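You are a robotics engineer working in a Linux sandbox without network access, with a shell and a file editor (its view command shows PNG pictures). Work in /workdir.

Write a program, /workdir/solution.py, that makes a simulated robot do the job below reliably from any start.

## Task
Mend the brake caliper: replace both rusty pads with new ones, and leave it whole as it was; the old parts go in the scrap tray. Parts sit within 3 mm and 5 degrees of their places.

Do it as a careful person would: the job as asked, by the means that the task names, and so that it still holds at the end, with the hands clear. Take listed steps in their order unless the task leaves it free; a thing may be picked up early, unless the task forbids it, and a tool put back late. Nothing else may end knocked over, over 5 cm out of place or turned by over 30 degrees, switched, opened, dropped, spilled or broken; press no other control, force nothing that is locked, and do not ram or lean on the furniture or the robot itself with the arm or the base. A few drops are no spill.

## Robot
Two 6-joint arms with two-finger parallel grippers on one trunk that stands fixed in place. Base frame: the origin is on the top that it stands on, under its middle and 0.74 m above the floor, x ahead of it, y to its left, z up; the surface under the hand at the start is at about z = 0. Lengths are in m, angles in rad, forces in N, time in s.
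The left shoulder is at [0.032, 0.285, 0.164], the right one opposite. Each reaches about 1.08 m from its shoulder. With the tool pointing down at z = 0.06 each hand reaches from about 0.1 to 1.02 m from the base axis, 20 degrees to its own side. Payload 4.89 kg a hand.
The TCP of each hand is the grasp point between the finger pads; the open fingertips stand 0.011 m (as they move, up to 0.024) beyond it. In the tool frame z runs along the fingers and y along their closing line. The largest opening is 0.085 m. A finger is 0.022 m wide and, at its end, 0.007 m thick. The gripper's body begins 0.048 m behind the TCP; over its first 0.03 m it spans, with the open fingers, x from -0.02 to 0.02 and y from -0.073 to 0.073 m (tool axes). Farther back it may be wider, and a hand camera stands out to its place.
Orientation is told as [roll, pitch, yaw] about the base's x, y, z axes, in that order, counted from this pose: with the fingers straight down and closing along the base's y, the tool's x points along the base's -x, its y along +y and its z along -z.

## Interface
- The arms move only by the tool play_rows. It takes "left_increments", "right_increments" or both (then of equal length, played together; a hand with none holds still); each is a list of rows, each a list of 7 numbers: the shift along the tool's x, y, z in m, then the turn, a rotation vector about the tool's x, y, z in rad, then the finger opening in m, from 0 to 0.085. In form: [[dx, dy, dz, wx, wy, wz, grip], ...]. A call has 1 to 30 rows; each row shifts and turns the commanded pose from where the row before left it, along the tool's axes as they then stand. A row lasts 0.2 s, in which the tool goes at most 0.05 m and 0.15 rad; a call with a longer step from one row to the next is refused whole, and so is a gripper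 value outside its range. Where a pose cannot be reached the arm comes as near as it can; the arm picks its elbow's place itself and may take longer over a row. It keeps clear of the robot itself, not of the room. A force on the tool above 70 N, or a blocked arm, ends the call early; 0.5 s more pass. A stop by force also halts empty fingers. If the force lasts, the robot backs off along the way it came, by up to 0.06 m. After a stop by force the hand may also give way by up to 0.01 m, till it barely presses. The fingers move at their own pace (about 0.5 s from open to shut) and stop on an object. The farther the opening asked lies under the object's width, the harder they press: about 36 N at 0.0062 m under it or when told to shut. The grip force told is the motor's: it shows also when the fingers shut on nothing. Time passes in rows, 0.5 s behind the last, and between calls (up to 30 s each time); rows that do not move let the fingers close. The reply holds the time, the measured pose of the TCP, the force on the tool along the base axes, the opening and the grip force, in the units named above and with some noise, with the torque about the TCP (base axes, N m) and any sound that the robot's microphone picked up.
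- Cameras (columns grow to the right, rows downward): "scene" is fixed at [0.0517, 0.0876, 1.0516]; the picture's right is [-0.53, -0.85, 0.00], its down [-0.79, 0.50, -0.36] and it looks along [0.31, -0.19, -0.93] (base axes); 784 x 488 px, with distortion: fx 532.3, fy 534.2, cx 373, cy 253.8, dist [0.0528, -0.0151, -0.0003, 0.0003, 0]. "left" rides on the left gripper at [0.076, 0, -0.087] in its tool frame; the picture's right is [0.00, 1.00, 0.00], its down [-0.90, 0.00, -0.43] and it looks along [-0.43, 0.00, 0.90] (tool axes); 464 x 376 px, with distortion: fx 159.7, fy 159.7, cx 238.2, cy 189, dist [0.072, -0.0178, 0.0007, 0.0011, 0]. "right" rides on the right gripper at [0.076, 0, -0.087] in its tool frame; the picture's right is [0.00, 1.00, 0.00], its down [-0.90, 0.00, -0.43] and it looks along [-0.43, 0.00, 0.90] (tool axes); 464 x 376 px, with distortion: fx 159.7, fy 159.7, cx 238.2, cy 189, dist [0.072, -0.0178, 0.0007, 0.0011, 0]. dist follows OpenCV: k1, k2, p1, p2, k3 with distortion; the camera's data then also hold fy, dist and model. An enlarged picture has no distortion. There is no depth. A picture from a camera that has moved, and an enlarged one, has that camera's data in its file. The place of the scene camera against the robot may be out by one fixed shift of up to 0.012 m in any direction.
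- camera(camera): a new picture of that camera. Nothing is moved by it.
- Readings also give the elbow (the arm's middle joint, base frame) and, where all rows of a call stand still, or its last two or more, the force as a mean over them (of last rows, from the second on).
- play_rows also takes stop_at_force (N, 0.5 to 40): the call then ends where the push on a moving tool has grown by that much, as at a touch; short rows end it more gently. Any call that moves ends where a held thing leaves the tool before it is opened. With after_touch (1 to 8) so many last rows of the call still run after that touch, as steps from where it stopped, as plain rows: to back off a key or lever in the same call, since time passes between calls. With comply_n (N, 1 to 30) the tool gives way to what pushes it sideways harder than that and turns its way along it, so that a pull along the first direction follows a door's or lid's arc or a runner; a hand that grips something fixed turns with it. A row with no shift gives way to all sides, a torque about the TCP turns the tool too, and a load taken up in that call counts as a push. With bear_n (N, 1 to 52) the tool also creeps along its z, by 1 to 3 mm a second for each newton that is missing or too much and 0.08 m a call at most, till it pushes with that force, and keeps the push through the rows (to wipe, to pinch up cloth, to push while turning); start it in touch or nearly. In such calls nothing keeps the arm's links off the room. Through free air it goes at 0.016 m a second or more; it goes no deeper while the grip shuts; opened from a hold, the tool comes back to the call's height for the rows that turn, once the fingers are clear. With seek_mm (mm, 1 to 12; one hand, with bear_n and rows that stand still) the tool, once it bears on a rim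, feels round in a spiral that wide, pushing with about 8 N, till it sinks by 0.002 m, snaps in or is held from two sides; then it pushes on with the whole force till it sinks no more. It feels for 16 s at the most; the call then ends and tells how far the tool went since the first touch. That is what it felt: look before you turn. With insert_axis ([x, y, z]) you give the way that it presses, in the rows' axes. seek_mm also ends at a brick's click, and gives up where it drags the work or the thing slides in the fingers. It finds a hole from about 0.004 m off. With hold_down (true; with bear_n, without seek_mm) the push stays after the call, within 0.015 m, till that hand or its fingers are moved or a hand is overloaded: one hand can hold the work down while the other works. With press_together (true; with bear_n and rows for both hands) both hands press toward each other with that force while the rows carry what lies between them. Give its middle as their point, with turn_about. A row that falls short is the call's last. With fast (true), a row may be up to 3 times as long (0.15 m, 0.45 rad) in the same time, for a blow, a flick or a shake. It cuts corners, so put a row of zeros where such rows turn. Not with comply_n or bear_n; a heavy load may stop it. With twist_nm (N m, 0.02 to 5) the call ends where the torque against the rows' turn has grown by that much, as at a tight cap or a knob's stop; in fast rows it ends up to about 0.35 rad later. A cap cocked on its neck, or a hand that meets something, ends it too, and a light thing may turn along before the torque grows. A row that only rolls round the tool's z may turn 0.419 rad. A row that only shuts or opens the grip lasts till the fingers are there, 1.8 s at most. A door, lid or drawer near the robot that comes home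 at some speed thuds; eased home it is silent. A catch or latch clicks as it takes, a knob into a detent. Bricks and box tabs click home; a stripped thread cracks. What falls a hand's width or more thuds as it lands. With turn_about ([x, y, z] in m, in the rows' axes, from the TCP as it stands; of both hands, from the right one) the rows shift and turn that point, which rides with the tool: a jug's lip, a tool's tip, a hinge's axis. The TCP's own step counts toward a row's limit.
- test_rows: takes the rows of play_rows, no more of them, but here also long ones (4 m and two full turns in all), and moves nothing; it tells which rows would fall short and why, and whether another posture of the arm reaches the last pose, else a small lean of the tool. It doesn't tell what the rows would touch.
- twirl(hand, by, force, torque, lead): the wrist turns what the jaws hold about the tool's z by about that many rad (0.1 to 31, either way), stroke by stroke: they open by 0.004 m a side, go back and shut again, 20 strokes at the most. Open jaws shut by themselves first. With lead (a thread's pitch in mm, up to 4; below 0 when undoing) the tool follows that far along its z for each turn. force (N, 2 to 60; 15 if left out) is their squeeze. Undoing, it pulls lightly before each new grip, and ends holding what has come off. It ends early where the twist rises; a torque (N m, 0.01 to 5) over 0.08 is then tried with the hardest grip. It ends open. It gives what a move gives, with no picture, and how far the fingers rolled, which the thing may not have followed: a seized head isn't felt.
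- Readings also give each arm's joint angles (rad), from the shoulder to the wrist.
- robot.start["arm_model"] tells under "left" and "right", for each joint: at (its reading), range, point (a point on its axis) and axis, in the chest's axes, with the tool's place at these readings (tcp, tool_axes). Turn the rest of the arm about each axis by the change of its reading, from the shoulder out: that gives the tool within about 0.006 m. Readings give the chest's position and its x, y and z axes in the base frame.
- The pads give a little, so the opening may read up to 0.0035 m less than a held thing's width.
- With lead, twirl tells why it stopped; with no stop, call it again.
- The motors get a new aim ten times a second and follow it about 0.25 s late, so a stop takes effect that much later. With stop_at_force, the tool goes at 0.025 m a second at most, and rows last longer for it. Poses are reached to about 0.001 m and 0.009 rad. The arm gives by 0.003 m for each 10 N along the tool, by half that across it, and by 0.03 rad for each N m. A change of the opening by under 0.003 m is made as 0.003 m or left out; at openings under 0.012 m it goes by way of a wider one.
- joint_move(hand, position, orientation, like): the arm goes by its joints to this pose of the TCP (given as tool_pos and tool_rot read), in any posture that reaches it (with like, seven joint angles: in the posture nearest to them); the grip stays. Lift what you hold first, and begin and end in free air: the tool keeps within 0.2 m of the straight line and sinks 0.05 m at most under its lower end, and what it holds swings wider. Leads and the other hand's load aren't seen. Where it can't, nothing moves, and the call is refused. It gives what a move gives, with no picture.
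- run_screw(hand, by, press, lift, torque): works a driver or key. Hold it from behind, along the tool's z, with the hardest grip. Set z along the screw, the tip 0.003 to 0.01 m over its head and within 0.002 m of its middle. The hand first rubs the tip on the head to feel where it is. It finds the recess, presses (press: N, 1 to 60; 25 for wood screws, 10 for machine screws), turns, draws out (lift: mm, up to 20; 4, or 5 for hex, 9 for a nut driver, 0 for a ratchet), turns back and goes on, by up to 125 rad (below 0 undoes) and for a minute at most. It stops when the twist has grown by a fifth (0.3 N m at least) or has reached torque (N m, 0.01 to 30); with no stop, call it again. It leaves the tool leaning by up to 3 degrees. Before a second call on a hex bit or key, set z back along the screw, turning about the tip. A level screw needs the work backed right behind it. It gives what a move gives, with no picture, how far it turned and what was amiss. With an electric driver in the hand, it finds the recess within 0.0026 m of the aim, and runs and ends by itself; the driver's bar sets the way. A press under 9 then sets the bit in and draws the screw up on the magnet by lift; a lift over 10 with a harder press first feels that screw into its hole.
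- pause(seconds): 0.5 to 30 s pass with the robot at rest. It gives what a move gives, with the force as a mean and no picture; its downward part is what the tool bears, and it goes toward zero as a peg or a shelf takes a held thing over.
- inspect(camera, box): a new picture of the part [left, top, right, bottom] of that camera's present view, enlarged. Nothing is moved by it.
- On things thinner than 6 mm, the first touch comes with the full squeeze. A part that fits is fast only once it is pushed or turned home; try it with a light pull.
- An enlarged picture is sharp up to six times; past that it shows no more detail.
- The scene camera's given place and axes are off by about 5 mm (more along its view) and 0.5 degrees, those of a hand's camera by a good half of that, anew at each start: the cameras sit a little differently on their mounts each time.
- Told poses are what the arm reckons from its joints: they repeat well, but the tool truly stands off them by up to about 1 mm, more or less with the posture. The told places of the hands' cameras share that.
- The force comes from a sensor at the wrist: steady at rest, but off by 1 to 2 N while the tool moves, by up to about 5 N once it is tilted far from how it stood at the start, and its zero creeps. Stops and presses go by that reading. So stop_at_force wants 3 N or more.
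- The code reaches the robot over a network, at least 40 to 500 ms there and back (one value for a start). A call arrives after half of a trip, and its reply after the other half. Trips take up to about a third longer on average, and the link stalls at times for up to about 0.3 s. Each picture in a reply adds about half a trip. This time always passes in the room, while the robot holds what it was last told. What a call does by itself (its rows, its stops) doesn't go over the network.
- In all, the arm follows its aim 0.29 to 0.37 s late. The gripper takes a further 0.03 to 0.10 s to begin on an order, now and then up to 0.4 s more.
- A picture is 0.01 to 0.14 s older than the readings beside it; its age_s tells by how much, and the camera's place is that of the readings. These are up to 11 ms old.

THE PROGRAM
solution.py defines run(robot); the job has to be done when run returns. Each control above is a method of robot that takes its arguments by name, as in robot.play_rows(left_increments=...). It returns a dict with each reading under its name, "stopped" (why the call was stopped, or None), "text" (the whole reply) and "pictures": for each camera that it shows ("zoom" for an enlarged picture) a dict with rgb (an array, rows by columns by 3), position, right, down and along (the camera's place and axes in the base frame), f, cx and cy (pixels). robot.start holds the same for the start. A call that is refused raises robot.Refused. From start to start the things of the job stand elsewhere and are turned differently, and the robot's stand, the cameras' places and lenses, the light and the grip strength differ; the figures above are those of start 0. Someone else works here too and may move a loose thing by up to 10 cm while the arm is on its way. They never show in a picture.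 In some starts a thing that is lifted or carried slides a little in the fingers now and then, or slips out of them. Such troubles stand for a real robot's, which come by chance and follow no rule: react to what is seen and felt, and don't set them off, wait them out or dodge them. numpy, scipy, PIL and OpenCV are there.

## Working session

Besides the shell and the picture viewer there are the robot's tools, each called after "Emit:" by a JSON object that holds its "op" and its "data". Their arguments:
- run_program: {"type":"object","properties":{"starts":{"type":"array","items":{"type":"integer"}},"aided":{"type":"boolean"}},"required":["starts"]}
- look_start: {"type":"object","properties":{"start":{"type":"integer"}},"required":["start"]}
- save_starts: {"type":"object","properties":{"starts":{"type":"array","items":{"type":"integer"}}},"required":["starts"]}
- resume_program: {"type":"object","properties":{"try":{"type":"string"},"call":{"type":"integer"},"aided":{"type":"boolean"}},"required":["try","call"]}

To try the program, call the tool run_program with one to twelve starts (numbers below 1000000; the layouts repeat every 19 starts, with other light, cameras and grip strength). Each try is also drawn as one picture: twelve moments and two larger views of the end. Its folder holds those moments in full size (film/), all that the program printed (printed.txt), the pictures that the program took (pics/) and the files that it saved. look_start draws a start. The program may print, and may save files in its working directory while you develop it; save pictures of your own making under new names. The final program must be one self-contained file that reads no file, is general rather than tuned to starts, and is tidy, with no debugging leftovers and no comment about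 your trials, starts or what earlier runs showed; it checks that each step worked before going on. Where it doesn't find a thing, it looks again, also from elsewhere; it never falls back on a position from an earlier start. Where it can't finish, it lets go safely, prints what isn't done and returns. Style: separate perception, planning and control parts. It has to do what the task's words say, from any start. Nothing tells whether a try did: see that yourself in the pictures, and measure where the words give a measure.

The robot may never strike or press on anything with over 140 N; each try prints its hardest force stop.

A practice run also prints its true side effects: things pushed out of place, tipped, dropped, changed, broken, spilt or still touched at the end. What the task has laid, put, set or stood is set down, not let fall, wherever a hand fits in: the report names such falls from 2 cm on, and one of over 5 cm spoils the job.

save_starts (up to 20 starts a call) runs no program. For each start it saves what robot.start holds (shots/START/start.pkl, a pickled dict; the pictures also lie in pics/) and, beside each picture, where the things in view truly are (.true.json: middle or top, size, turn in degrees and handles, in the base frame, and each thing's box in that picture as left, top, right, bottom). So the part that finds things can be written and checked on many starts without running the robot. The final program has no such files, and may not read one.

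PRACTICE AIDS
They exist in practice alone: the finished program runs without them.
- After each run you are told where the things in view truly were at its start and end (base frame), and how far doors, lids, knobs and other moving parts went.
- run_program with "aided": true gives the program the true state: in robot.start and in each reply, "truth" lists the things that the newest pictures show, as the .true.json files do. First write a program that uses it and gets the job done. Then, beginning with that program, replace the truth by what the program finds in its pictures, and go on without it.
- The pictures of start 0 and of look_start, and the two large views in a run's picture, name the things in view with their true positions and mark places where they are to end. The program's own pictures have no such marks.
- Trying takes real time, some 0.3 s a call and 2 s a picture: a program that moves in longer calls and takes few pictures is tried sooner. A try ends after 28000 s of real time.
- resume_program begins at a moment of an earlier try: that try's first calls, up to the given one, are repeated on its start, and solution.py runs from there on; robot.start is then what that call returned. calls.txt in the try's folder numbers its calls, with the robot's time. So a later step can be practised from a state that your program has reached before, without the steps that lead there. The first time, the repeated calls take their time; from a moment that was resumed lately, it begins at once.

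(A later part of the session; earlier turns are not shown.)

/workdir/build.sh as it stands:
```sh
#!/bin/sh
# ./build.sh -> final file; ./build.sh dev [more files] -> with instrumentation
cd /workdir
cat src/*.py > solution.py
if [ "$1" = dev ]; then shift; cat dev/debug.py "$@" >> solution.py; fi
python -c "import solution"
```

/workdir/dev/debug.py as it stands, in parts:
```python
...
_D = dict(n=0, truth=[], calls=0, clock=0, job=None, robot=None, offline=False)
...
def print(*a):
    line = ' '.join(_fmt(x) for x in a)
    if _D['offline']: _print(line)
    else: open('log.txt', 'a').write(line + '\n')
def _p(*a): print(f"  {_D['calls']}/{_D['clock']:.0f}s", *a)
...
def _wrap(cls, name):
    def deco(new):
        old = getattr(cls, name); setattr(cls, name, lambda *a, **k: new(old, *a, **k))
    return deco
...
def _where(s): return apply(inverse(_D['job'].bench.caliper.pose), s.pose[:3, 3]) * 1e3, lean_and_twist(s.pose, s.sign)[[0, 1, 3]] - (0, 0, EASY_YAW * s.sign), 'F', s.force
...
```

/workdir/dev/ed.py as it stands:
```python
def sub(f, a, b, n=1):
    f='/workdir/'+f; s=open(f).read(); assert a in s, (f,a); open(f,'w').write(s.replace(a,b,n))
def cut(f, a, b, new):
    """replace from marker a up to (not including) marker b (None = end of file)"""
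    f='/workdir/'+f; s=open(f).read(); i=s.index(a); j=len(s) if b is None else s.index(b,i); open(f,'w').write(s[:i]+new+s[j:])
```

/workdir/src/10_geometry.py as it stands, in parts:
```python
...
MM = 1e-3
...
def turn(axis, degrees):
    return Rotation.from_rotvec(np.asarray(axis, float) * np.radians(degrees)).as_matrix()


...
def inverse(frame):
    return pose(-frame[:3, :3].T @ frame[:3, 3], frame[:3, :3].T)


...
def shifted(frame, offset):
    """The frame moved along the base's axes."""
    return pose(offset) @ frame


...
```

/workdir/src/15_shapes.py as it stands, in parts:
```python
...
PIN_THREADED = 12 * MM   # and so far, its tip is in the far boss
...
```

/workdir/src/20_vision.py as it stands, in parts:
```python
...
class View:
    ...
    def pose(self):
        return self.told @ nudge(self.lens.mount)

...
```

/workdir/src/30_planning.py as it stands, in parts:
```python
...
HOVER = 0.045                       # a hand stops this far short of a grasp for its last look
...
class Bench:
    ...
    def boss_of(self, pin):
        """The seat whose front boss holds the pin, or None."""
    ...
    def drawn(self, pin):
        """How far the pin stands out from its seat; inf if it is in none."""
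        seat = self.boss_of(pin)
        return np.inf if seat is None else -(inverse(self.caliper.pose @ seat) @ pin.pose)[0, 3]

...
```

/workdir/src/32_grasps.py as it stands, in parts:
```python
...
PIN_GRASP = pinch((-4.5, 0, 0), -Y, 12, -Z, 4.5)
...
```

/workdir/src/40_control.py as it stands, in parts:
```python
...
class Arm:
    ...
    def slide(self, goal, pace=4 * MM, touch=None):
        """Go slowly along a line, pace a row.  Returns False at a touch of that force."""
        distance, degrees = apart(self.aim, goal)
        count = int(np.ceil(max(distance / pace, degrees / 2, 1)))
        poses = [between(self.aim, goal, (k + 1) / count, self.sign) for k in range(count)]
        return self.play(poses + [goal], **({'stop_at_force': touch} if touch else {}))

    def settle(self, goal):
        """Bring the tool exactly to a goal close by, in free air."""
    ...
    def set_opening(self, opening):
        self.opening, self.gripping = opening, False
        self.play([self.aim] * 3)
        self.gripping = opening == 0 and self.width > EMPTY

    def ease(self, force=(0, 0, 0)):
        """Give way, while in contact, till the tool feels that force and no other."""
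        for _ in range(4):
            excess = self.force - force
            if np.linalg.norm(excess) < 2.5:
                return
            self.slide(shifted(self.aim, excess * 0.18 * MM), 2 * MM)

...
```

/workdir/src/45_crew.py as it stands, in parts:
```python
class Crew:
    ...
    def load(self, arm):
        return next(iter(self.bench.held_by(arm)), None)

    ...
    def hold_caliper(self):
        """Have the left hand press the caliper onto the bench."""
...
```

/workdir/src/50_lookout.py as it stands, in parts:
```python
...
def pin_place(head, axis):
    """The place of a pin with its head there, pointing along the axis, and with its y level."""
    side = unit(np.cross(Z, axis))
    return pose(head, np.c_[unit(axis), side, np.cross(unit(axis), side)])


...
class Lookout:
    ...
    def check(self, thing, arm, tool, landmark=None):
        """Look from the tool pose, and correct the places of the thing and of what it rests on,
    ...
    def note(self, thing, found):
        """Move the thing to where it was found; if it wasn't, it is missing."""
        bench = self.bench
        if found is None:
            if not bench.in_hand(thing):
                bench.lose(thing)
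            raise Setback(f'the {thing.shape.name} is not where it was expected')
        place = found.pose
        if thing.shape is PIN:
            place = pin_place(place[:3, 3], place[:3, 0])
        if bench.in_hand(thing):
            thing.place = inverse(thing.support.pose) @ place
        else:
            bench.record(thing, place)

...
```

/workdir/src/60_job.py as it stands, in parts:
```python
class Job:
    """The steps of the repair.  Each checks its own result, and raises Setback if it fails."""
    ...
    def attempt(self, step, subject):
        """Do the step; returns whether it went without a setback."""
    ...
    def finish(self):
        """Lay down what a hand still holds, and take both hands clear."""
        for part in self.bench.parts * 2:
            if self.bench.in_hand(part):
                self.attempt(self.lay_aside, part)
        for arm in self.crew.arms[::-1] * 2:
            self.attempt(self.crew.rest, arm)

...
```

```bash
cd /workdir && python - <<'E'
import sys; sys.path.insert(0,'dev')
from ed import *
sub('src/50_lookout.py',"""            place = pin_place(place[:3, 3], place[:3, 0])
""","""            place = pin_place(place[:3, 3], place[:3, 0])
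            if bench.drawn(found) < PIN_THREADED:
                place = bench.caliper.pose @ bench.boss_of(found) @ pose(-bench.drawn(found) * X)
""")
E
cat >> dev/debug.py <<'E'
@_wrap(Arm, 'haul')
def _(old, s, goal):
    old(s, goal); _p('haul', (goal - s.pose)[:3, 3] * 1e3, f'w{s.width * 1e3:.1f}', *_where(s))
E
./build.sh dev; export OMP_NUM_THREADS=1 OPENBLAS_NUM_THREADS=1; for k in new rusty anti pad cal; do python dev/cases.py '015*' $k; done
```

```text
new caliper: n=16 rej=0 like [0.81 0.83 0.87] err med [-0.1  0.2  0.1] sd [0.9 0.5 0.2] max [2.1 1.6 0.5] 0.4s
new hand: n=4 rej=0 like [0.87 0.88 0.88] err med [0.2 0.9 0.3] sd [0.3 0.4 0.6] max [0.5 1.3 1. ] 0.3s
new pad stand: n=4 rej=0 like [0.83 0.83 0.88] err med [0.2 0.2 0.9] sd [0.5 0.2 0.4] max [0.7 0.5 1.4] 0.3s
rusty bench: n=3 rej=1 like [0.29 0.35 0.6 ] err med [ 0.6 -0.9  2.5] sd [21.8  3.7  3.4] max [37.9  8.5  8.1] 0.3s
rusty caliper: n=8 rej=0 like [0.69 0.7  0.74] err med [0.3 0.2 1.1] sd [0.4 0.3 0.3] max [0.7 0.6 1.2] 0.4s
rusty scrap tray: n=5 rej=0 like [0.82 0.82 0.83] err med [-0.1  0.2  1.2] sd [0.4 0.4 0.7] max [0.6 1.1 2.4] 0.3s
anti bench: n=8 rej=0 like [0.89 0.89 0.92] err med [-0.3  0.6 -0.5] sd [0.7 0.3 0.5] max [1.2 1.4 0.8] 0.3s
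anti caliper: n=16 rej=0 like [0.83 0.85 0.87] err med [0.6 0.  0.1] sd [0.6 0.5 0.2] max [1.5 1.  0.5] 0.4s
anti hand: n=10 rej=0 like [0.82 0.83 0.87] err med [0.5 0.1 0.7] sd [0.5 0.4 0.5] max [1.3 0.8 1.7] 0.3s
pad bench: n=4 rej=0 like [0.91 0.91 0.93] err med [ 0.3 -0.2  0. ] sd [0.6 0.3 0. ] max [0.9 0.8 0. ] 0.2s
cal bench: n=112 rej=0 like [0.79 0.83 0.89] err med [ 0.2  0.2 -0.5] sd [0.6 0.4 0. ] max [1.7 1.  0.5] 0.9s
```

Emit:
{"op": "run_program", "data": {"starts": [0,3,4,7,101,104,107], "aided": true}}

```text
start 0: the program ran to its end; ended at 748 s after 374 calls; force stops 0; side effects: none; picture: runs/017_start0/film.png
truly, at the start (base frame, m): new blue pad middle [0.224, -0.282, 0.054], turned -126.0 degrees; new blue pad middle [0.177, -0.247, 0.054], turned 54.0 degrees; anti-rattle plate middle [0.33, -0.01, 0.123], turned -90.0 degrees; retaining pin middle [0.324, 0.016, 0.119], turned -90.0 degrees; retaining pin middle [0.324, -0.036, 0.119], turned -90.0 degrees; rusty pad middle [0.353, -0.01, 0.096], turned -90.0 degrees; rusty pad middle [0.307, -0.01, 0.096], turned 90.0 degrees; scrap tray inside top [0.315, 0.245, 0.004], turned -90.0 degrees; leaflet middle [0.583, 0.084, 0.133], turned -91.0 degrees; four-piston caliper middle [0.33, -0.01, 0.065], turned -90.0 degrees; scrap tray middle [0.315, 0.245, 0.014], turned -90.0 degrees
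truly, at the end (base frame, m): new blue pad middle [0.313, -0.01, 0.096], turned 90.0 degrees; new blue pad middle [0.349, -0.01, 0.096], turned -90.0 degrees; anti-rattle plate middle [0.331, -0.01, 0.123], turned -90.0 degrees; retaining pin middle [0.325, 0.016, 0.12], turned -90.0 degrees; retaining pin middle [0.325, -0.036, 0.12], turned -90.0 degrees; rusty pad middle [0.347, 0.197, 0.008], turned 0.0 degrees; rusty pad middle [0.286, 0.294, 0.008], turned -180.0 degrees; scrap tray inside top [0.315, 0.245, 0.004], turned -90.0 degrees; leaflet middle [0.583, 0.084, 0.133], turned -91.0 degrees
The caliper is mended.

start 3: the program ran to its end; ended at 759 s after 423 calls; force stops 0; side effects: none; picture: runs/017_start3/film.png
truly, at the start (base frame, m): new blue pad middle [0.25, -0.301, 0.054], turned -98.0 degrees; new blue pad middle [0.192, -0.293, 0.054], turned 82.0 degrees; anti-rattle plate middle [0.28, -0.06, 0.123], turned -90.0 degrees; retaining pin middle [0.274, -0.034, 0.119], turned -90.0 degrees; retaining pin middle [0.274, -0.086, 0.119], turned -90.0 degrees; rusty pad middle [0.303, -0.06, 0.096], turned -90.0 degrees; rusty pad middle [0.257, -0.06, 0.096], turned 90.0 degrees; scrap tray inside top [0.265, 0.195, 0.004], turned -90.0 degrees; leaflet middle [0.519, -0.167, 0.133], turned -77.0 degrees; pad stand middle [0.221, -0.297, 0.017], turned -98.0 degrees; four-piston caliper middle [0.28, -0.06, 0.065], turned -90.0 degrees; firing order chart middle [0.861, -0.06, 0.133], turned 90.0 degrees; scrap tray middle [0.265, 0.195, 0.014], turned -90.0 degrees
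truly, at the end (base frame, m): new blue pad middle [0.25, -0.301, 0.054], turned -98.0 degrees; new blue pad middle [0.192, -0.293, 0.054], turned 82.0 degrees; anti-rattle plate middle [0.141, -0.17, 0.011], turned 0.0 degrees; retaining pin middle [0.196, -0.034, 0.118], turned -91.0 degrees; retaining pin middle [0.198, -0.085, 0.115], turned -92.0 degrees; rusty pad middle [0.268, 0.151, 0.008], turned -90.0 degrees; scrap tray inside top [0.265, 0.195, 0.004], turned -90.0 degrees; leaflet middle [0.519, -0.167, 0.133], turned -77.0 degrees
no hand can take the new pad to its place | no hand can take the new pad to its place | no hand can take the new pad to its place | no hand can take the new pad to its place | no hand can take the new pad to its place | The job could not be finished and checked.

start 4: the program ran to its end; ended at 752 s after 392 calls; force stops 0; side effects: none; picture: runs/017_start4/film.png
truly, at the start (base frame, m): new blue pad middle [0.475, -0.228, 0.054], turned -122.0 degrees; new blue pad middle [0.426, -0.197, 0.054], turned 58.0 degrees; anti-rattle plate middle [0.38, 0.04, 0.123], turned -90.0 degrees; retaining pin middle [0.374, 0.066, 0.119], turned -90.0 degrees; retaining pin middle [0.374, 0.014, 0.119], turned -90.0 degrees; rusty pad middle [0.403, 0.04, 0.096], turned -90.0 degrees; rusty pad middle [0.357, 0.04, 0.096], turned 90.0 degrees; scrap tray inside top [0.365, 0.295, 0.004], turned -90.0 degrees; leaflet middle [0.617, 0.153, 0.133], turned -94.0 degrees; pad stand middle [0.451, -0.212, 0.017], turned -122.0 degrees; scrap tray middle [0.365, 0.295, 0.014], turned -90.0 degrees; four-piston caliper middle [0.38, 0.04, 0.065], turned -90.0 degrees
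truly, at the end (base frame, m): new blue pad middle [0.399, 0.041, 0.096], turned -90.0 degrees; new blue pad middle [0.363, 0.041, 0.096], turned 90.0 degrees; anti-rattle plate middle [0.381, 0.041, 0.123], turned -90.0 degrees; retaining pin middle [0.375, 0.067, 0.12], turned -90.0 degrees; retaining pin middle [0.375, 0.015, 0.12], turned -90.0 degrees; rusty pad middle [0.397, 0.335, 0.008], turned -1.0 degrees; rusty pad middle [0.364, 0.251, 0.008], turned 90.0 degrees; scrap tray inside top [0.365, 0.295, 0.004], turned -90.0 degrees; leaflet middle [0.617, 0.153, 0.133], turned -94.0 degrees; pad stand middle [0.451, -0.212, 0.017], turned -123.0 degrees; scrap tray middle [0.365, 0.295, 0.014], turned -90.0 degrees
The caliper is mended.

start 7: the program ran to its end; ended at 1123 s after 484 calls; force stops 0; side effects: none; picture: runs/017_start7/film.png
truly, at the start (base frame, m): new blue pad middle [0.395, -0.234, 0.054], turned -111.0 degrees; new blue pad middle [0.34, -0.213, 0.054], turned 69.0 degrees; anti-rattle plate middle [0.33, 0.04, 0.123], turned -90.0 degrees; retaining pin middle [0.324, 0.066, 0.119], turned -90.0 degrees; retaining pin middle [0.324, 0.014, 0.119], turned -90.0 degrees; rusty pad middle [0.353, 0.04, 0.096], turned -90.0 degrees; rusty pad middle [0.307, 0.04, 0.096], turned 90.0 degrees; scrap tray inside top [0.315, 0.295, 0.004], turned -90.0 degrees; leaflet middle [0.569, 0.147, 0.133], turned -89.0 degrees; scrap tray middle [0.315, 0.295, 0.014], turned -90.0 degrees; pad stand middle [0.367, -0.224, 0.017], turned -111.0 degrees; four-piston caliper middle [0.33, 0.04, 0.065], turned -90.0 degrees
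truly, at the end (base frame, m): new blue pad middle [0.348, 0.041, 0.096], turned -90.0 degrees; new blue pad middle [0.312, 0.041, 0.096], turned 90.0 degrees; anti-rattle plate middle [0.33, 0.04, 0.123], turned -90.0 degrees; retaining pin middle [0.324, 0.066, 0.12], turned -90.0 degrees; retaining pin middle [0.324, 0.014, 0.12], turned -91.0 degrees; rusty pad middle [0.347, 0.246, 0.011], turned 0.0 degrees; rusty pad middle [0.346, 0.333, 0.008], turned 177.0 degrees; scrap tray inside top [0.315, 0.295, 0.004], turned -90.0 degrees; leaflet middle [0.569, 0.147, 0.133], turned -89.0 degrees; pad stand middle [0.367, -0.223, 0.017], turned -111.0 degrees
the right arm stopped in row 2 (right hand): the held thing  | the right arm stopped in row 4 (right hand): the held thing  | The caliper is mended.

start 101: the program ran to its end; ended at 851 s after 428 calls; force stops 0; side effects: none; picture: runs/017_start101/film.png
truly, at the start (base frame, m): new blue pad middle [0.388, -0.231, 0.054], turned -110.0 degrees; new blue pad middle [0.334, -0.21, 0.054], turned 70.0 degrees; anti-rattle plate middle [0.28, -0.01, 0.123], turned -90.0 degrees; retaining pin middle [0.274, 0.016, 0.119], turned -90.0 degrees; retaining pin middle [0.274, -0.036, 0.119], turned -90.0 degrees; rusty pad middle [0.303, -0.01, 0.096], turned -90.0 degrees; rusty pad middle [0.257, -0.01, 0.096], turned 90.0 degrees; scrap tray inside top [0.265, 0.245, 0.004], turned -90.0 degrees; leaflet middle [0.574, -0.011, 0.133], turned -90.0 degrees; pad stand middle [0.361, -0.221, 0.017], turned -110.0 degrees; four-piston caliper middle [0.28, -0.01, 0.065], turned -90.0 degrees; firing order chart middle [0.861, -0.01, 0.133], turned 90.0 degrees
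truly, at the end (base frame, m): new blue pad middle [0.311, -0.009, 0.096], turned -85.0 degrees; new blue pad middle [0.275, -0.012, 0.096], turned 95.0 degrees; anti-rattle plate middle [0.293, -0.011, 0.123], turned -85.0 degrees; retaining pin middle [0.285, 0.015, 0.119], turned -85.0 degrees; retaining pin middle [0.29, -0.037, 0.12], turned -84.0 degrees; rusty pad middle [0.296, 0.289, 0.008], turned 0.0 degrees; rusty pad middle [0.264, 0.2, 0.008], turned 90.0 degrees; scrap tray inside top [0.265, 0.245, 0.004], turned -90.0 degrees; leaflet middle [0.574, -0.011, 0.133], turned -90.0 degrees; pad stand middle [0.361, -0.22, 0.017], turned -111.0 degrees
the pin has not gone home | The caliper is mended.

start 104: the program ran to its end; ended at 690 s after 364 calls; force stops 0; side effects: none; picture: runs/017_start104/film.png
truly, at the start (base frame, m): new blue pad middle [0.379, -0.304, 0.054], turned -78.0 degrees; new blue pad middle [0.323, -0.316, 0.054], turned 102.0 degrees; anti-rattle plate middle [0.38, -0.11, 0.123], turned -90.0 degrees; retaining pin middle [0.374, -0.084, 0.119], turned -90.0 degrees; retaining pin middle [0.374, -0.136, 0.119], turned -90.0 degrees; rusty pad middle [0.403, -0.11, 0.096], turned -90.0 degrees; rusty pad middle [0.357, -0.11, 0.096], turned 90.0 degrees; scrap tray inside top [0.365, 0.145, 0.004], turned -90.0 degrees; leaflet middle [0.646, -0.019, 0.133], turned -87.0 degrees; four-piston caliper middle [0.38, -0.11, 0.065], turned -90.0 degrees; pad stand middle [0.351, -0.31, 0.017], turned -78.0 degrees; scrap tray middle [0.365, 0.145, 0.014], turned -90.0 degrees
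truly, at the end (base frame, m): new blue pad middle [0.399, -0.11, 0.096], turned -90.0 degrees; new blue pad middle [0.363, -0.11, 0.096], turned 90.0 degrees; anti-rattle plate middle [0.38, -0.109, 0.123], turned -90.0 degrees; retaining pin middle [0.375, -0.084, 0.12], turned -91.0 degrees; retaining pin middle [0.375, -0.136, 0.12], turned -90.0 degrees; rusty pad middle [0.335, 0.19, 0.008], turned 0.0 degrees; rusty pad middle [0.369, 0.101, 0.008], turned 90.0 degrees; scrap tray inside top [0.365, 0.145, 0.004], turned -90.0 degrees; leaflet middle [0.646, -0.019, 0.133], turned -87.0 degrees; four-piston caliper middle [0.381, -0.11, 0.065], turned -90.0 degrees; pad stand middle [0.351, -0.31, 0.017], turned -78.0 degrees
The caliper is mended.

start 107: the program ran to its end; ended at 798 s after 390 calls; force stops 0; side effects: none; picture: runs/017_start107/film.png
truly, at the start (base frame, m): new blue pad middle [0.463, -0.339, 0.054], turned -123.0 degrees; new blue pad middle [0.414, -0.307, 0.054], turned 57.0 degrees; anti-rattle plate middle [0.38, -0.06, 0.123], turned -90.0 degrees; retaining pin middle [0.374, -0.034, 0.119], turned -90.0 degrees; retaining pin middle [0.374, -0.086, 0.119], turned -90.0 degrees; rusty pad middle [0.403, -0.06, 0.096], turned -90.0 degrees; rusty pad middle [0.357, -0.06, 0.096], turned 90.0 degrees; scrap tray inside top [0.365, 0.195, 0.004], turned -90.0 degrees; leaflet middle [0.64, -0.084, 0.133], turned -92.0 degrees; four-piston caliper middle [0.38, -0.06, 0.065], turned -90.0 degrees; pad stand middle [0.439, -0.323, 0.017], turned -123.0 degrees; scrap tray middle [0.365, 0.195, 0.014], turned -90.0 degrees
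truly, at the end (base frame, m): new blue pad middle [0.401, -0.061, 0.096], turned -89.0 degrees; new blue pad middle [0.366, -0.062, 0.096], turned 91.0 degrees; anti-rattle plate middle [0.384, -0.061, 0.123], turned -89.0 degrees; retaining pin middle [0.377, -0.035, 0.119], turned -89.0 degrees; retaining pin middle [0.378, -0.087, 0.12], turned -90.0 degrees; rusty pad middle [0.397, 0.239, 0.008], turned 0.0 degrees; rusty pad middle [0.364, 0.149, 0.008], turned 90.0 degrees; scrap tray inside top [0.365, 0.195, 0.004], turned -90.0 degrees; leaflet middle [0.64, -0.084, 0.133], turned -92.0 degrees; pad stand middle [0.438, -0.323, 0.017], turned -123.0 degrees
the fingers did not get hold of the anti-rattle plate | the anti-rattle plate is not where it was expected | The caliper is mended.
```

```bash
cd /workdir; cp solution.py bak/s017.py; cat > lg.sh <<'E'
#!/bin/sh
# lg.sh RUN_startN FROMCALL TOCALL [regex to drop]: condensed log
awk -v a=$2 -v b=$3 '{split($1,p,"/"); if (p[2]!="") c=p[1]+0; if (c>=a && c<=b) print}' /workdir/runs/$1/log.txt | grep -vE "${4:-fit (caliper|pad|scrap)}" | sed 's/ y-*[0-9]* t/ t/; s/^ *//; s/right/R/; s/left/L/; s/anti-rattle/plate/' | cut -c1-125
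E
chmod +x lg.sh; grep -A14 -m1 "seat: new" runs/017_start3/log.txt | cut -c1-110; echo; grep -B9 -A14 "did not get hold" runs/017_start107/log.txt | grep -v "fit cal" | cut -c1-120; echo; awk '/^push home/{p=1} p' runs/017_start101/log.txt | grep -E "haul|pin|touch" | head -22 | cut -c1-130
```

```text
seat: new pad
  167/435s test right row 2: the arm would meet the robot's body; short by 0.037 m
  168/435s test right row 2: the arm would meet the robot's body; short by 0.037 m
  169/435s test right row 2: the arm would meet the robot's body; short by 0.033 m
  170/435s test right row 2: the arm would meet the robot's body; short by 0.036 m
  171/435s test right row 2: the arm would meet the robot's body; short by 0.033 m
  172/435s test right row 2: the arm would meet the robot's body; short by 0.036 m
  173/435s test right row 2: the arm would meet the robot's body; short by 0.033 m
  174/435s test right row 2: the arm would meet the robot's body; short by 0.033 m
  175/435s test left row 2: the arm would meet the other arm; short by 0.043 m an
  176/435s test left row 2: the arm would meet the other arm; short by 0.08 m and
  177/435s test left row 2: the arm would meet the other arm; short by 0.043 m an
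  178/435s test left row 2: the arm would meet the other arm; short by 0.042 m an
  179/435s test left row 2: the arm would meet the other arm; short by 0.08 m and
  180/435s test left row 2: the arm would meet the other arm; short by 0.037 m an

  208/444s fit new v2 0.93/0.97 [20.8 -0.6 147.9] [-0.2 -0.2 -180] err [0 0.7 -0.1] y-90 t0
  216/470s touch right [404.9 -59.7 146.3] F [-0.5 -0.7 -2.2]
  217/471s right jaws 17>16.8 0N [24.2 0.2 146.3] [-0.2 0 89.7] F [-0.6 -0.7 -0.2]
  220/474s fit new v2 0.88/0.98 [22.6 0.1 50.1] [0 0 -179.7] err [-0.6 0.4 0.1] y-90 t1
seat: anti-rattle plate
  226/487s fit anti-rattle v2 0.83/0.84 [-58.7 -189.6 -0.7] [0 0 90] err [0.4 1.2 -0.7] y0 t0
  230/495s right jaws 0>0.0 34N [-58.2 -189.9 27.6] [-0.3 0.2 89.2] F [-0.2 0.4 0.6]
  231/497s right jaws 34>34.0 0N [-58.2 -189.9 27.6] [-0.3 0.2 89.2] F [-0.5 -0.2 0.7]
  the fingers did not get hold of the anti-rattle plate
seat: anti-rattle plate
  237/505s REJECT anti-rattle v2 0.01/0.02 [-53.9 -189.8 18.2] [1.8 2.9 94.9] err [87.7 -48.9 18.2] y0 t0
  the anti-rattle plate is not where it was expected
find: anti-rattle plate
  246/523s fit anti-rattle v3 0.89/0.96 [-141.4 -141.7 0.2] [-1.2 0.2 89.9] err [-0.1 -0.1 0.2] y0 t0
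seat: anti-rattle plate
  253/543s fit anti-rattle v2 0.88/0.82 [-141.2 -140.7 -0.4] [-1.2 0.2 89.7] err [0.1 0.9 -0.4] y0 t0
  257/552s right jaws 0>20.0 42N [-141.7 -139.7 31.9] [-1 -0.6 89.4] F [0 0.3 0.1]
  261/561s fit anti-rattle v2 0.76/0.84 [-1.5 0.5 162.4] [-0.1 -0.1 0] err [1 0.3 0.4] y-90 t1
  270/582s touch right [382.4 -59.7 144] F [-0.1 -0.6 0.4]
  271/584s right jaws 32>32.0 0N [1.8 0.5 144] [0.1 0.4 -0.6] F [0.1 -0.4 0]
  274/587s fit anti-rattle v2 0.85/0.92 [0.5 0.2 112] [0 0 -0.6] err [-0.4 -0.1 0] y-91 t0

push home: pin
  253/540s touch left [320.5 66.9 136.3] F [-0.6 2.2 1.3]
  263/559s fit pin v2 0.78/0.78 [-126.6 -25.4 115.7] [0 -2.4 -0.4] err [0.5 0.5 0.5] y-90 t92
  272/577s haul [-1.8 -0.2 -0.2] w5.9 [-84.7 -25.9 138.5] [0.3 -0.4 180.2] F [0.1 1.1 1.6]
  273/580s touch right [196.1 -35.7 142.4] F [0.6 1.1 -0.9]
  274/583s touch right [196.1 -36.3 133.9] F [1.3 1.1 0.5]
  277/588s haul [0.3 0.1 0.3] w5.9 [-61.7 -26.2 137.2] [0.1 0.7 180.2] F [-13.5 2.6 -1.5]
  286/600s fit pin v2 0.79/0.76 [-105.9 -26 115.9] [0 -3 0] err [-0.2 0.5 0.2] y-90 t93
  291/612s touch right [170.3 -36 134.2] F [0.5 0.9 0.1]
  291/612s haul [42.7 0.4 2.4] w0.0 [-111 -26.4 134.2] [-0.3 0.7 180.1] F [0.5 0.9 0.1]
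  296/619s fit pin v2 0.74/0.76 [-101.6 -21.3 118.3] [0 -0.7 -4] err [1.6 -0.1 -0.2] y-90 t92
  305/631s fit pin v2 0.79/0.79 [-103.5 -21.9 116.5] [-0.1 -2.1 -3.4] err [-0.2 -0.1 -0.8] y-90 t92
  307/631s fit pin v2 0.81/0.83 [-127.3 23 105.6] [0.1 -8.4 1.8] err [0.6 -0.4 -0.9] y-83 t99
  the pin has not gone home
push home: pin
  315/652s touch left [325.7 70 136.4] F [-0.4 2.3 0.9]
  324/667s fit pin v2 0.74/0.75 [-100.7 -21.5 119.1] [0 0 -3.8] err [2.2 -0.1 0] y-90 t93
  332/683s haul [0.2 -0.3 0.5] w11.6 [-86.7 -25.7 137.8] [-0.4 1.1 184.9] F [-15.7 -0.3 -0.6]
  338/694s touch right [207.7 -43.1 137.3] F [1.7 0.8 0.9]
  341/699s touch right [222.6 -42.5 140.6] F [7.5 2.1 -3.8]
  341/699s haul [10.5 1.6 0] w5.6 [-72 -25.5 140.6] [-0.1 0 184.8] F [7.5 2.1 -3.8]
  349/709s fit pin v2 0.73/0.60 [-96.8 -25.5 116.8] [0 -2.1 -0.3] err [-0.1 0.2 -0.5] y-86 t92
```

```bash
cd /workdir && grep -vE "fit (caliper|pad|scrap)|touch|mount" runs/017_start7/log.txt | sed 's/ y-*[0-9]* t/ t/; s/^ *//; s/right/R/; s/left/L/; s/anti-rattle/plate/; s/ F \[.*//' | cut -c1-100 | awk '/^scrap/{p=1} p' | head -84
```

```text
scrap: rusty pad
198/446s fit rusty v2 0.71/0.88 [-24.3 0.4 51] [0 0 -0.1] err [0 0.1 1] t0
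203/458s L jaws 0>4.7 23N [-23.9 0.8 140.6] [0 -0.3 -89.8]
213/491s L jaws 85>85.3 0N [17.3 312.8 76.1] [-42.3 -0.3 0]
218/500s fit rusty v2 0.94/0.98 [13.4 248.2 10.7] [-67.5 70.4 67.5] err [-0.5 0.8 1.2] t90
scrap: rusty pad
223/510s fit rusty v2 0.74/0.90 [23.8 0.3 51] [0 0 -179.8] err [-0.2 0.2 1] t0
230/525s L jaws 0>4.7 24N [23.6 0.4 141] [0.1 0.1 -90.1]
240/558s L jaws 85>84.9 0N [16.6 225.4 72.2] [-41.9 0 0]
245/567s fit rusty v2 0.80/0.77 [16.8 160.9 8.5] [-65.7 -67.3 -71.8] err [-0.5 0.6 2.2] t85
seat: new pad
252/586s fit new v2 0.94/0.95 [3.6 -250.1 9.6] [0.5 3 -20.5] err [0.1 0.1 1.2] t3
257/598s R jaws 0>4.7 24N [8.5 -252.1 98.8] [1.1 2.7 69.4]
262/607s fit new v2 0.89/0.97 [-21.8 -0.7 148.7] [0.2 0.1 -0.4] err [-0.4 1 0.8] t1
271/636s R jaws 17>16.7 0N [-24.3 0.4 146.5] [0.1 0.2 90.4]
274/640s fit new v2 0.91/0.98 [-23 1 50.2] [0 0 -0.3] err [-0.3 0.9 0.2] t2
seat: new pad
280/651s fit new v2 0.84/0.88 [70.4 -277.9 9.4] [-4.2 0.8 159] err [0.3 0.5 1] t3
286/664s R jaws 0>4.7 23N [65.7 -276.2 99.3] [-1.2 -2.8 69.5]
291/674s fit new v2 0.92/0.98 [20.3 -0.6 153.1] [-0.4 -0.5 -180] err [-0.4 0.7 0.2] t0
300/703s R jaws 17>16.7 0N [24.5 0.1 140.9] [0.2 0.2 90.4]
303/706s fit new v2 0.85/0.98 [22.2 0.6 50.2] [0 0 -179.7] err [-1.5 0.6 0.2] t1
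seat: plate plate
309/720s fit plate v2 0.88/0.83 [-90 -191.2 0.3] [0 0 90.5] err [-0.7 0.6 0.3] t0
313/730s R jaws 0>20.1 25N [-89.9 -190.5 28] [-0.1 -0.2 90.7]
317/740s fit plate v2 0.87/0.85 [-2.2 1.4 163.6] [0.1 -0.1 -0.1] err [1 1.1 0.6] t1
327/766s R jaws 32>31.9 0N [0.4 -0.8 139.8] [-0.2 -0.1 0.3]
330/768s fit plate v2 0.88/0.88 [0.1 -0.2 112.1] [0 0 0] err [1.3 0.6 0.1] t0
push home: pin
344/806s fit pin v2 0.78/0.74 [-125.2 -23.9 111.8] [0 -4.7 -1.3] err [1.5 0 1.5] t97
351/821s R jaws 0>11.5 25N [-131.4 -23.6 131] [-0.1 -4.8 179.2]
353/825s STOP the held thing L the tool; the comman R [210.2 13.7 139.1]
the R arm stopped in row 4 (right hand): the held thing L the tool; the commanded pose is now the me
354/826s R jaws 0>0.0 20N [-119 -25.7 138.9] [0.2 0.1 180.5]
find: pin
366/857s fit pin v3 0.80/0.75 [-124.8 -26.5 107.6] [-11.4 -6.9 -0.6] err [1.7 -0.5 -1] t97
push home: pin
381/912s fit pin v2 0.69/0.61 [-126.2 -25 108.8] [0 -7.3 -0.6] err [-0.5 0.4 1.4] t98
387/926s R jaws 0>12.1 25N [-133.7 -24 127.7] [-0.1 -7.2 179.9]
390/934s haul [0 0.2 0] w12.1 [-86.5 -26.2 138.3] [0.1 0.7 180.6]
398/951s haul [0.3 0.5 -0.6] w11.5 [-61.7 -26.8 138.1] [-0.3 0.9 180.7]
401/956s R jaws 24>23.6 0N [-61.7 -26.7 138.3] [-0.1 0.1 180.7]
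405/961s fit pin v2 0.70/0.63 [-77.3 -26.2 117.7] [0 -2 0.6] err [-1 0.1 -0.7] t90
411/977s haul [0.3 -0.5 0.7] w0.0 [-68.6 -25.5 135.9] [-0.2 0.7 180.9]
416/985s fit pin v2 0.61/0.60 [-51.3 -26.1 117.9] [0 -4.3 1] err [-0.7 0.8 1.2] t90
push home: pin
420/991s fit pin v2 0.71/0.70 [-124.1 25.9 111.5] [0 -5.2 0.1] err [0.8 0.5 0.5] t96
427/1007s R jaws 0>12.1 25N [-130.7 25.9 130.4] [-0.2 -5.2 180.7]
431/1016s haul [0.1 0.2 0.1] w12.1 [-86.6 25.8 138.2] [-0.2 0.9 180.6]
440/1033s haul [-0.2 -0.2 -0.3] w11.5 [-61.2 26.1 137.7] [-0.2 0.7 180.7]
444/1040s R jaws 24>23.6 0N [-61.5 26 137.5] [-0.1 -0.2 180.6]
448/1045s fit pin v2 0.71/0.45 [-68.1 25.7 118.6] [0 -0.9 0.6] err [-1.5 -0.3 -0.7] t91
453/1059s haul [0.7 0.2 -0.1] w0.0 [-69 25.8 136.7] [0.1 0.8 180.9]
458/1066s fit pin v2 0.65/0.60 [-50.5 25.6 120.8] [0 7.3 1.7] err [-0.2 0.7 -4.8] t91
review: caliper
465/1085s fit rusty v2 0.95/0.96 [15.8 247.5 10.7] [-66.9 70.8 66.9] err [-0.3 0.4 1.2] t90
469/1092s fit rusty v2 0.79/0.76 [17.8 161 8] [-66.5 -66.8 -72.7] err [-0.3 0.8 1.7] t85
474/1103s fit plate v2 0.88/0.91 [-0.1 -0.5 112.5] [0 0 -0.3] err [1.2 -0.2 0.5] t0
476/1103s fit pin v2 0.66/0.62 [-51.1 -26.3 119] [0 0.3 1.2] err [1.1 0.8 -1.1] t90
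478/1103s fit pin v2 0.75/0.76 [-51.1 26.1 118.7] [0 -0.9 -0.3] err [0.6 0.2 -0.6] t91
480/1103s fit new v2 0.85/0.93 [-22.9 0.8 49.9] [0 0 0.1] err [1.8 -0.1 -0.1] t2
482/1103s fit new v2 0.85/0.97 [22.3 0.6 50.5] [0 0 179.8] err [0.1 0 0.6] t1
The caliper is mended.
484/1123s END cpu 87s wall 1594s
```

```bash
cd /workdir && cat > dev/x_fric.py <<'E'
def _feel(arm, way, steps, tag):
    out = []
    for d in steps:
        arm.slide(shifted(arm.aim, d * MM * way))
        f = arm.force @ way
        out.append(f'{_where(arm)[0][0]:.1f}:{f:.0f}')
        if abs(f) > 26: break
    _p(tag, *out, f'w{arm.width*1e3:.1f}')
def _main(robot):
    job = Job(robot); b = job.bench; arm = job.crew.right
    job.uncalibrated = [arm]
    for t in b.supports: job.attempt(job.lookout.find, t)
    job.attempt(job.survey, None)
    job.crew.hold_caliper()
    pin = b.pins[0]
    job.lookout.check(pin, arm, pin.pose @ PIN_GRASP.pose @ pose(-HOVER * Z))
    x = b.caliper.pose[:3, 0]
    def at(back):
        arm.ease(); arm.set_opening(0.024); g = pin.pose @ pose(-back * MM * X) @ PIN_GRASP.pose
        arm.slide(g, touch=6); arm.settle(g); arm.set_opening(0); arm.ease()
    at(0); _feel(arm, x, [-1.5] * 8, 'pull'); _feel(arm, x, [1.5] * 10, 'push'); 
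    if _D.get('short'): job.finish(); print('end'); return
    at(8); _feel(arm, x, [1.5] * 9, 'slip')
    at(8); base = arm.aim
    for k in range(1, 7):
        arm.slide(base @ pose(-0.008 * X * -1) @ pose(rotation=turn(Z, k)) @ pose(-0.008 * X))
        _p('twist', k, f'w{arm.width*1e3:.1f}', *_where(arm), np.array(arm.readings['right_wrist_torque']) * 10)
    _feel(arm, x, [1.5] * 9, 'slip twisted')
    arm.ease(); arm.set_opening(0.024); arm.slide(arm.aim @ pose(-HOVER * Z)); job.lookout.check(pin, arm, arm.aim)
    at(0); base = arm.aim; _feel(arm, x, [-1.5] * 2, 'preload')
    for k, a in enumerate((15, 0, 15, 0, 15, 0)):
        arm.slide(pin.pose @ pose(-(3 + 0.5 * k) * MM * X, turn(X, a)) @ inverse(pin.pose) @ base)
        _p('rock', a, *_where(arm))
    arm.ease(); arm.set_opening(0.024); arm.slide(arm.aim @ pose(-HOVER * Z)); job.lookout.check(pin, arm, arm.aim)
    job.finish(); print('end')
E
./build.sh dev dev/x_fric.py; python - <<'E'
import json,glob
d=json.load(open(glob.glob('/workdir/shots/7/pics/*scene.true.json')[0])); 
for t in (d if isinstance(d,list) else d.get('things',d)):
    if 'pin' in t['name']: print(t)
E
for d in runs/016_start{102,105,106} runs/015_start{0,2,4} runs/017_start3; do echo $d $(grep -m1 "jaws 0>1" $d/log.txt | awk '{print $5}') $(grep -m1 -E "drive 76|push -|haul" $d/log.txt | sed 's/.* F //; s/ T .*//'); done
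```

```text
{'name': 'retaining pin', 'centre': [0.324, 0.066, 0.119], 'size': [0.012, 0.012, 0.104], 'yaw': -90.0, 'tilt': 90, 'foot_top_z': [0.113, 0.125], 'box': [356, 268, 363, 310]}
{'name': 'retaining pin', 'centre': [0.324, 0.014, 0.119], 'size': [0.012, 0.012, 0.104], 'yaw': -90.0, 'tilt': 90, 'foot_top_z': [0.113, 0.125], 'box': [384, 267, 390, 310]}
runs/016_start102 33N [10.1 0.9 0]
runs/016_start105 42N [6.7 -0.7 0.8]
runs/016_start106 23N [9.2 0.1 -0.1]
runs/015_start0 36N [11.8 0.9 0.2]
runs/015_start2 43N [10.6 1.1 0.8]
runs/015_start4 39N [7.7 -1.5 2.3]
runs/017_start3 31N [9.9 -0.2 0.1]
```

Emit:
{"op": "run_program", "data": {"starts": [7,101,107], "aided": true}}

```text
start 7: the program crashed; ended at 225 s after 119 calls; force stops 0; side effects: pad caliper is still touched; pad pin is still touched; picture: runs/018_start7/film.png
truly, at the start (base frame, m): new blue pad middle [0.395, -0.234, 0.054], turned -111.0 degrees; new blue pad middle [0.34, -0.213, 0.054], turned 69.0 degrees; anti-rattle plate middle [0.33, 0.04, 0.123], turned -90.0 degrees; retaining pin middle [0.324, 0.066, 0.119], turned -90.0 degrees; retaining pin middle [0.324, 0.014, 0.119], turned -90.0 degrees; rusty pad middle [0.353, 0.04, 0.096], turned -90.0 degrees; rusty pad middle [0.307, 0.04, 0.096], turned 90.0 degrees; scrap tray inside top [0.315, 0.295, 0.004], turned -90.0 degrees; leaflet middle [0.569, 0.147, 0.133], turned -89.0 degrees; scrap tray middle [0.315, 0.295, 0.014], turned -90.0 degrees; pad stand middle [0.367, -0.224, 0.017], turned -111.0 degrees; four-piston caliper middle [0.33, 0.04, 0.065], turned -90.0 degrees
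truly, at the end (base frame, m): new blue pad middle [0.395, -0.234, 0.054], turned -111.0 degrees; new blue pad middle [0.34, -0.213, 0.054], turned 69.0 degrees; anti-rattle plate middle [0.331, 0.04, 0.123], turned -90.0 degrees; retaining pin middle [0.325, 0.066, 0.119], turned -90.0 degrees; retaining pin middle [0.325, 0.014, 0.12], turned -90.0 degrees; rusty pad middle [0.354, 0.04, 0.096], turned -90.0 degrees; rusty pad middle [0.308, 0.04, 0.096], turned 90.0 degrees; scrap tray inside top [0.315, 0.295, 0.004], turned -90.0 degrees; four-piston caliper middle [0.331, 0.04, 0.065], turned -90.0 degrees; leaflet middle [0.569, 0.147, 0.133], turned -89.0 degrees; scrap tray middle [0.315, 0.295, 0.014], turned -90.0 degrees; pad stand middle [0.367, -0.224, 0.017], turned -111.0 degrees
Traceback (most recent call last):
  File "solution.py", line 1992, in run
    try: _main(_Robot(robot))
         ~~~~~^^^^^^^^^^^^^^^
  File "solution.py", line 2031, in _main
    arm.slide(pin.pose @ pose(-(3 + 0.5 * k) * MM * X, turn(X, a)) @ inverse(pin.pose) @ base)
    ~~~~~~~~~^^^^^^^^^^^^^^^^^^^^^^^^^^^^^^^^^^^^^^^^^^^^^^^^^^^^^^^^^^^^^^^^^^^^^^^^^^^^^^^^^
  File "solution.py", line 1194, in slide
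    return self.play(poses + [goal], **({'stop_at_force': touch} if touch else {}))
           ~~~~~~~~~^^^^^^^^^^^^^^^^^^^^^^^^^^^^^^^^^^^^^^^^^^^^^^^^^^^^^^^^^^^^^^^
  File "solution.py", line 1162, in play
    raise Setback(f'the {self.side} arm {reply["stopped"]}')
<run_path>.Setback: the right arm stopped in row 7 (right hand): the held thing left the tool; the commanded pose is now the measured one

start 101: the program ran to its end; ended at 232 s after 134 calls; force stops 0; side effects: none; picture: runs/018_start101/film.png
truly, at the start (base frame, m): new blue pad middle [0.388, -0.231, 0.054], turned -110.0 degrees; new blue pad middle [0.334, -0.21, 0.054], turned 70.0 degrees; anti-rattle plate middle [0.28, -0.01, 0.123], turned -90.0 degrees; retaining pin middle [0.274, 0.016, 0.119], turned -90.0 degrees; retaining pin middle [0.274, -0.036, 0.119], turned -90.0 degrees; rusty pad middle [0.303, -0.01, 0.096], turned -90.0 degrees; rusty pad middle [0.257, -0.01, 0.096], turned 90.0 degrees; scrap tray inside top [0.265, 0.245, 0.004], turned -90.0 degrees; leaflet middle [0.574, -0.011, 0.133], turned -90.0 degrees; pad stand middle [0.361, -0.221, 0.017], turned -110.0 degrees; four-piston caliper middle [0.28, -0.01, 0.065], turned -90.0 degrees; firing order chart middle [0.861, -0.01, 0.133], turned 90.0 degrees
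truly, at the end (base frame, m): new blue pad middle [0.388, -0.231, 0.054], turned -110.0 degrees; new blue pad middle [0.334, -0.21, 0.054], turned 70.0 degrees; anti-rattle plate middle [0.281, -0.01, 0.123], turned -90.0 degrees; retaining pin middle [0.274, 0.016, 0.119], turned -90.0 degrees; retaining pin middle [0.264, -0.036, 0.12], turned -90.0 degrees; rusty pad middle [0.304, -0.01, 0.096], turned -90.0 degrees; rusty pad middle [0.258, -0.01, 0.096], turned 90.0 degrees; scrap tray inside top [0.265, 0.245, 0.004], turned -90.0 degrees; leaflet middle [0.574, -0.011, 0.133], turned -90.0 degrees; pad stand middle [0.361, -0.221, 0.017], turned -110.0 degrees
end

start 107: the program crashed; ended at 203 s after 118 calls; force stops 0; side effects: pad caliper is still touched; pad pin is still touched; picture: runs/018_start107/film.png
truly, at the start (base frame, m): new blue pad middle [0.463, -0.339, 0.054], turned -123.0 degrees; new blue pad middle [0.414, -0.307, 0.054], turned 57.0 degrees; anti-rattle plate middle [0.38, -0.06, 0.123], turned -90.0 degrees; retaining pin middle [0.374, -0.034, 0.119], turned -90.0 degrees; retaining pin middle [0.374, -0.086, 0.119], turned -90.0 degrees; rusty pad middle [0.403, -0.06, 0.096], turned -90.0 degrees; rusty pad middle [0.357, -0.06, 0.096], turned 90.0 degrees; scrap tray inside top [0.365, 0.195, 0.004], turned -90.0 degrees; leaflet middle [0.64, -0.084, 0.133], turned -92.0 degrees; four-piston caliper middle [0.38, -0.06, 0.065], turned -90.0 degrees; pad stand middle [0.439, -0.323, 0.017], turned -123.0 degrees; scrap tray middle [0.365, 0.195, 0.014], turned -90.0 degrees
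truly, at the end (base frame, m): new blue pad middle [0.463, -0.339, 0.054], turned -123.0 degrees; new blue pad middle [0.414, -0.307, 0.054], turned 57.0 degrees; anti-rattle plate middle [0.384, -0.061, 0.123], turned -88.0 degrees; retaining pin middle [0.377, -0.035, 0.119], turned -88.0 degrees; retaining pin middle [0.379, -0.087, 0.12], turned -89.0 degrees; rusty pad middle [0.407, -0.06, 0.096], turned -88.0 degrees; rusty pad middle [0.361, -0.061, 0.096], turned 92.0 degrees; scrap tray inside top [0.365, 0.195, 0.004], turned -90.0 degrees; four-piston caliper middle [0.384, -0.061, 0.065], turned -88.0 degrees; scrap tray middle [0.365, 0.195, 0.014], turned -90.0 degrees; leaflet middle [0.64, -0.084, 0.133], turned -92.0 degrees; pad stand middle [0.439, -0.323, 0.017], turned -123.0 degrees
Traceback (most recent call last):
  File "solution.py", line 1992, in run
    try: _main(_Robot(robot))
         ~~~~~^^^^^^^^^^^^^^^
  File "solution.py", line 2029, in _main
    at(0); base = arm.aim; _feel(arm, x, [-1.5] * 2, 'preload')
    ~~^^^
  File "solution.py", line 2019, in at
    arm.slide(g, touch=6); arm.settle(g); arm.set_opening(0); arm.ease()
                                                              ~~~~~~~~^^
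  File "solution.py", line 1239, in ease
    self.slide(shifted(self.aim, excess * 0.18 * MM), 2 * MM)
    ~~~~~~~~~~^^^^^^^^^^^^^^^^^^^^^^^^^^^^^^^^^^^^^^^^^^^^^^^
  File "solution.py", line 1194, in slide
    return self.play(poses + [goal], **({'stop_at_force': touch} if touch else {}))
           ~~~~~~~~~^^^^^^^^^^^^^^^^^^^^^^^^^^^^^^^^^^^^^^^^^^^^^^^^^^^^^^^^^^^^^^^
  File "solution.py", line 1164, in play
    raise Setback(f'the {self.side} hand has lost what it held')
<run_path>.Setback: the right hand has lost what it held
```

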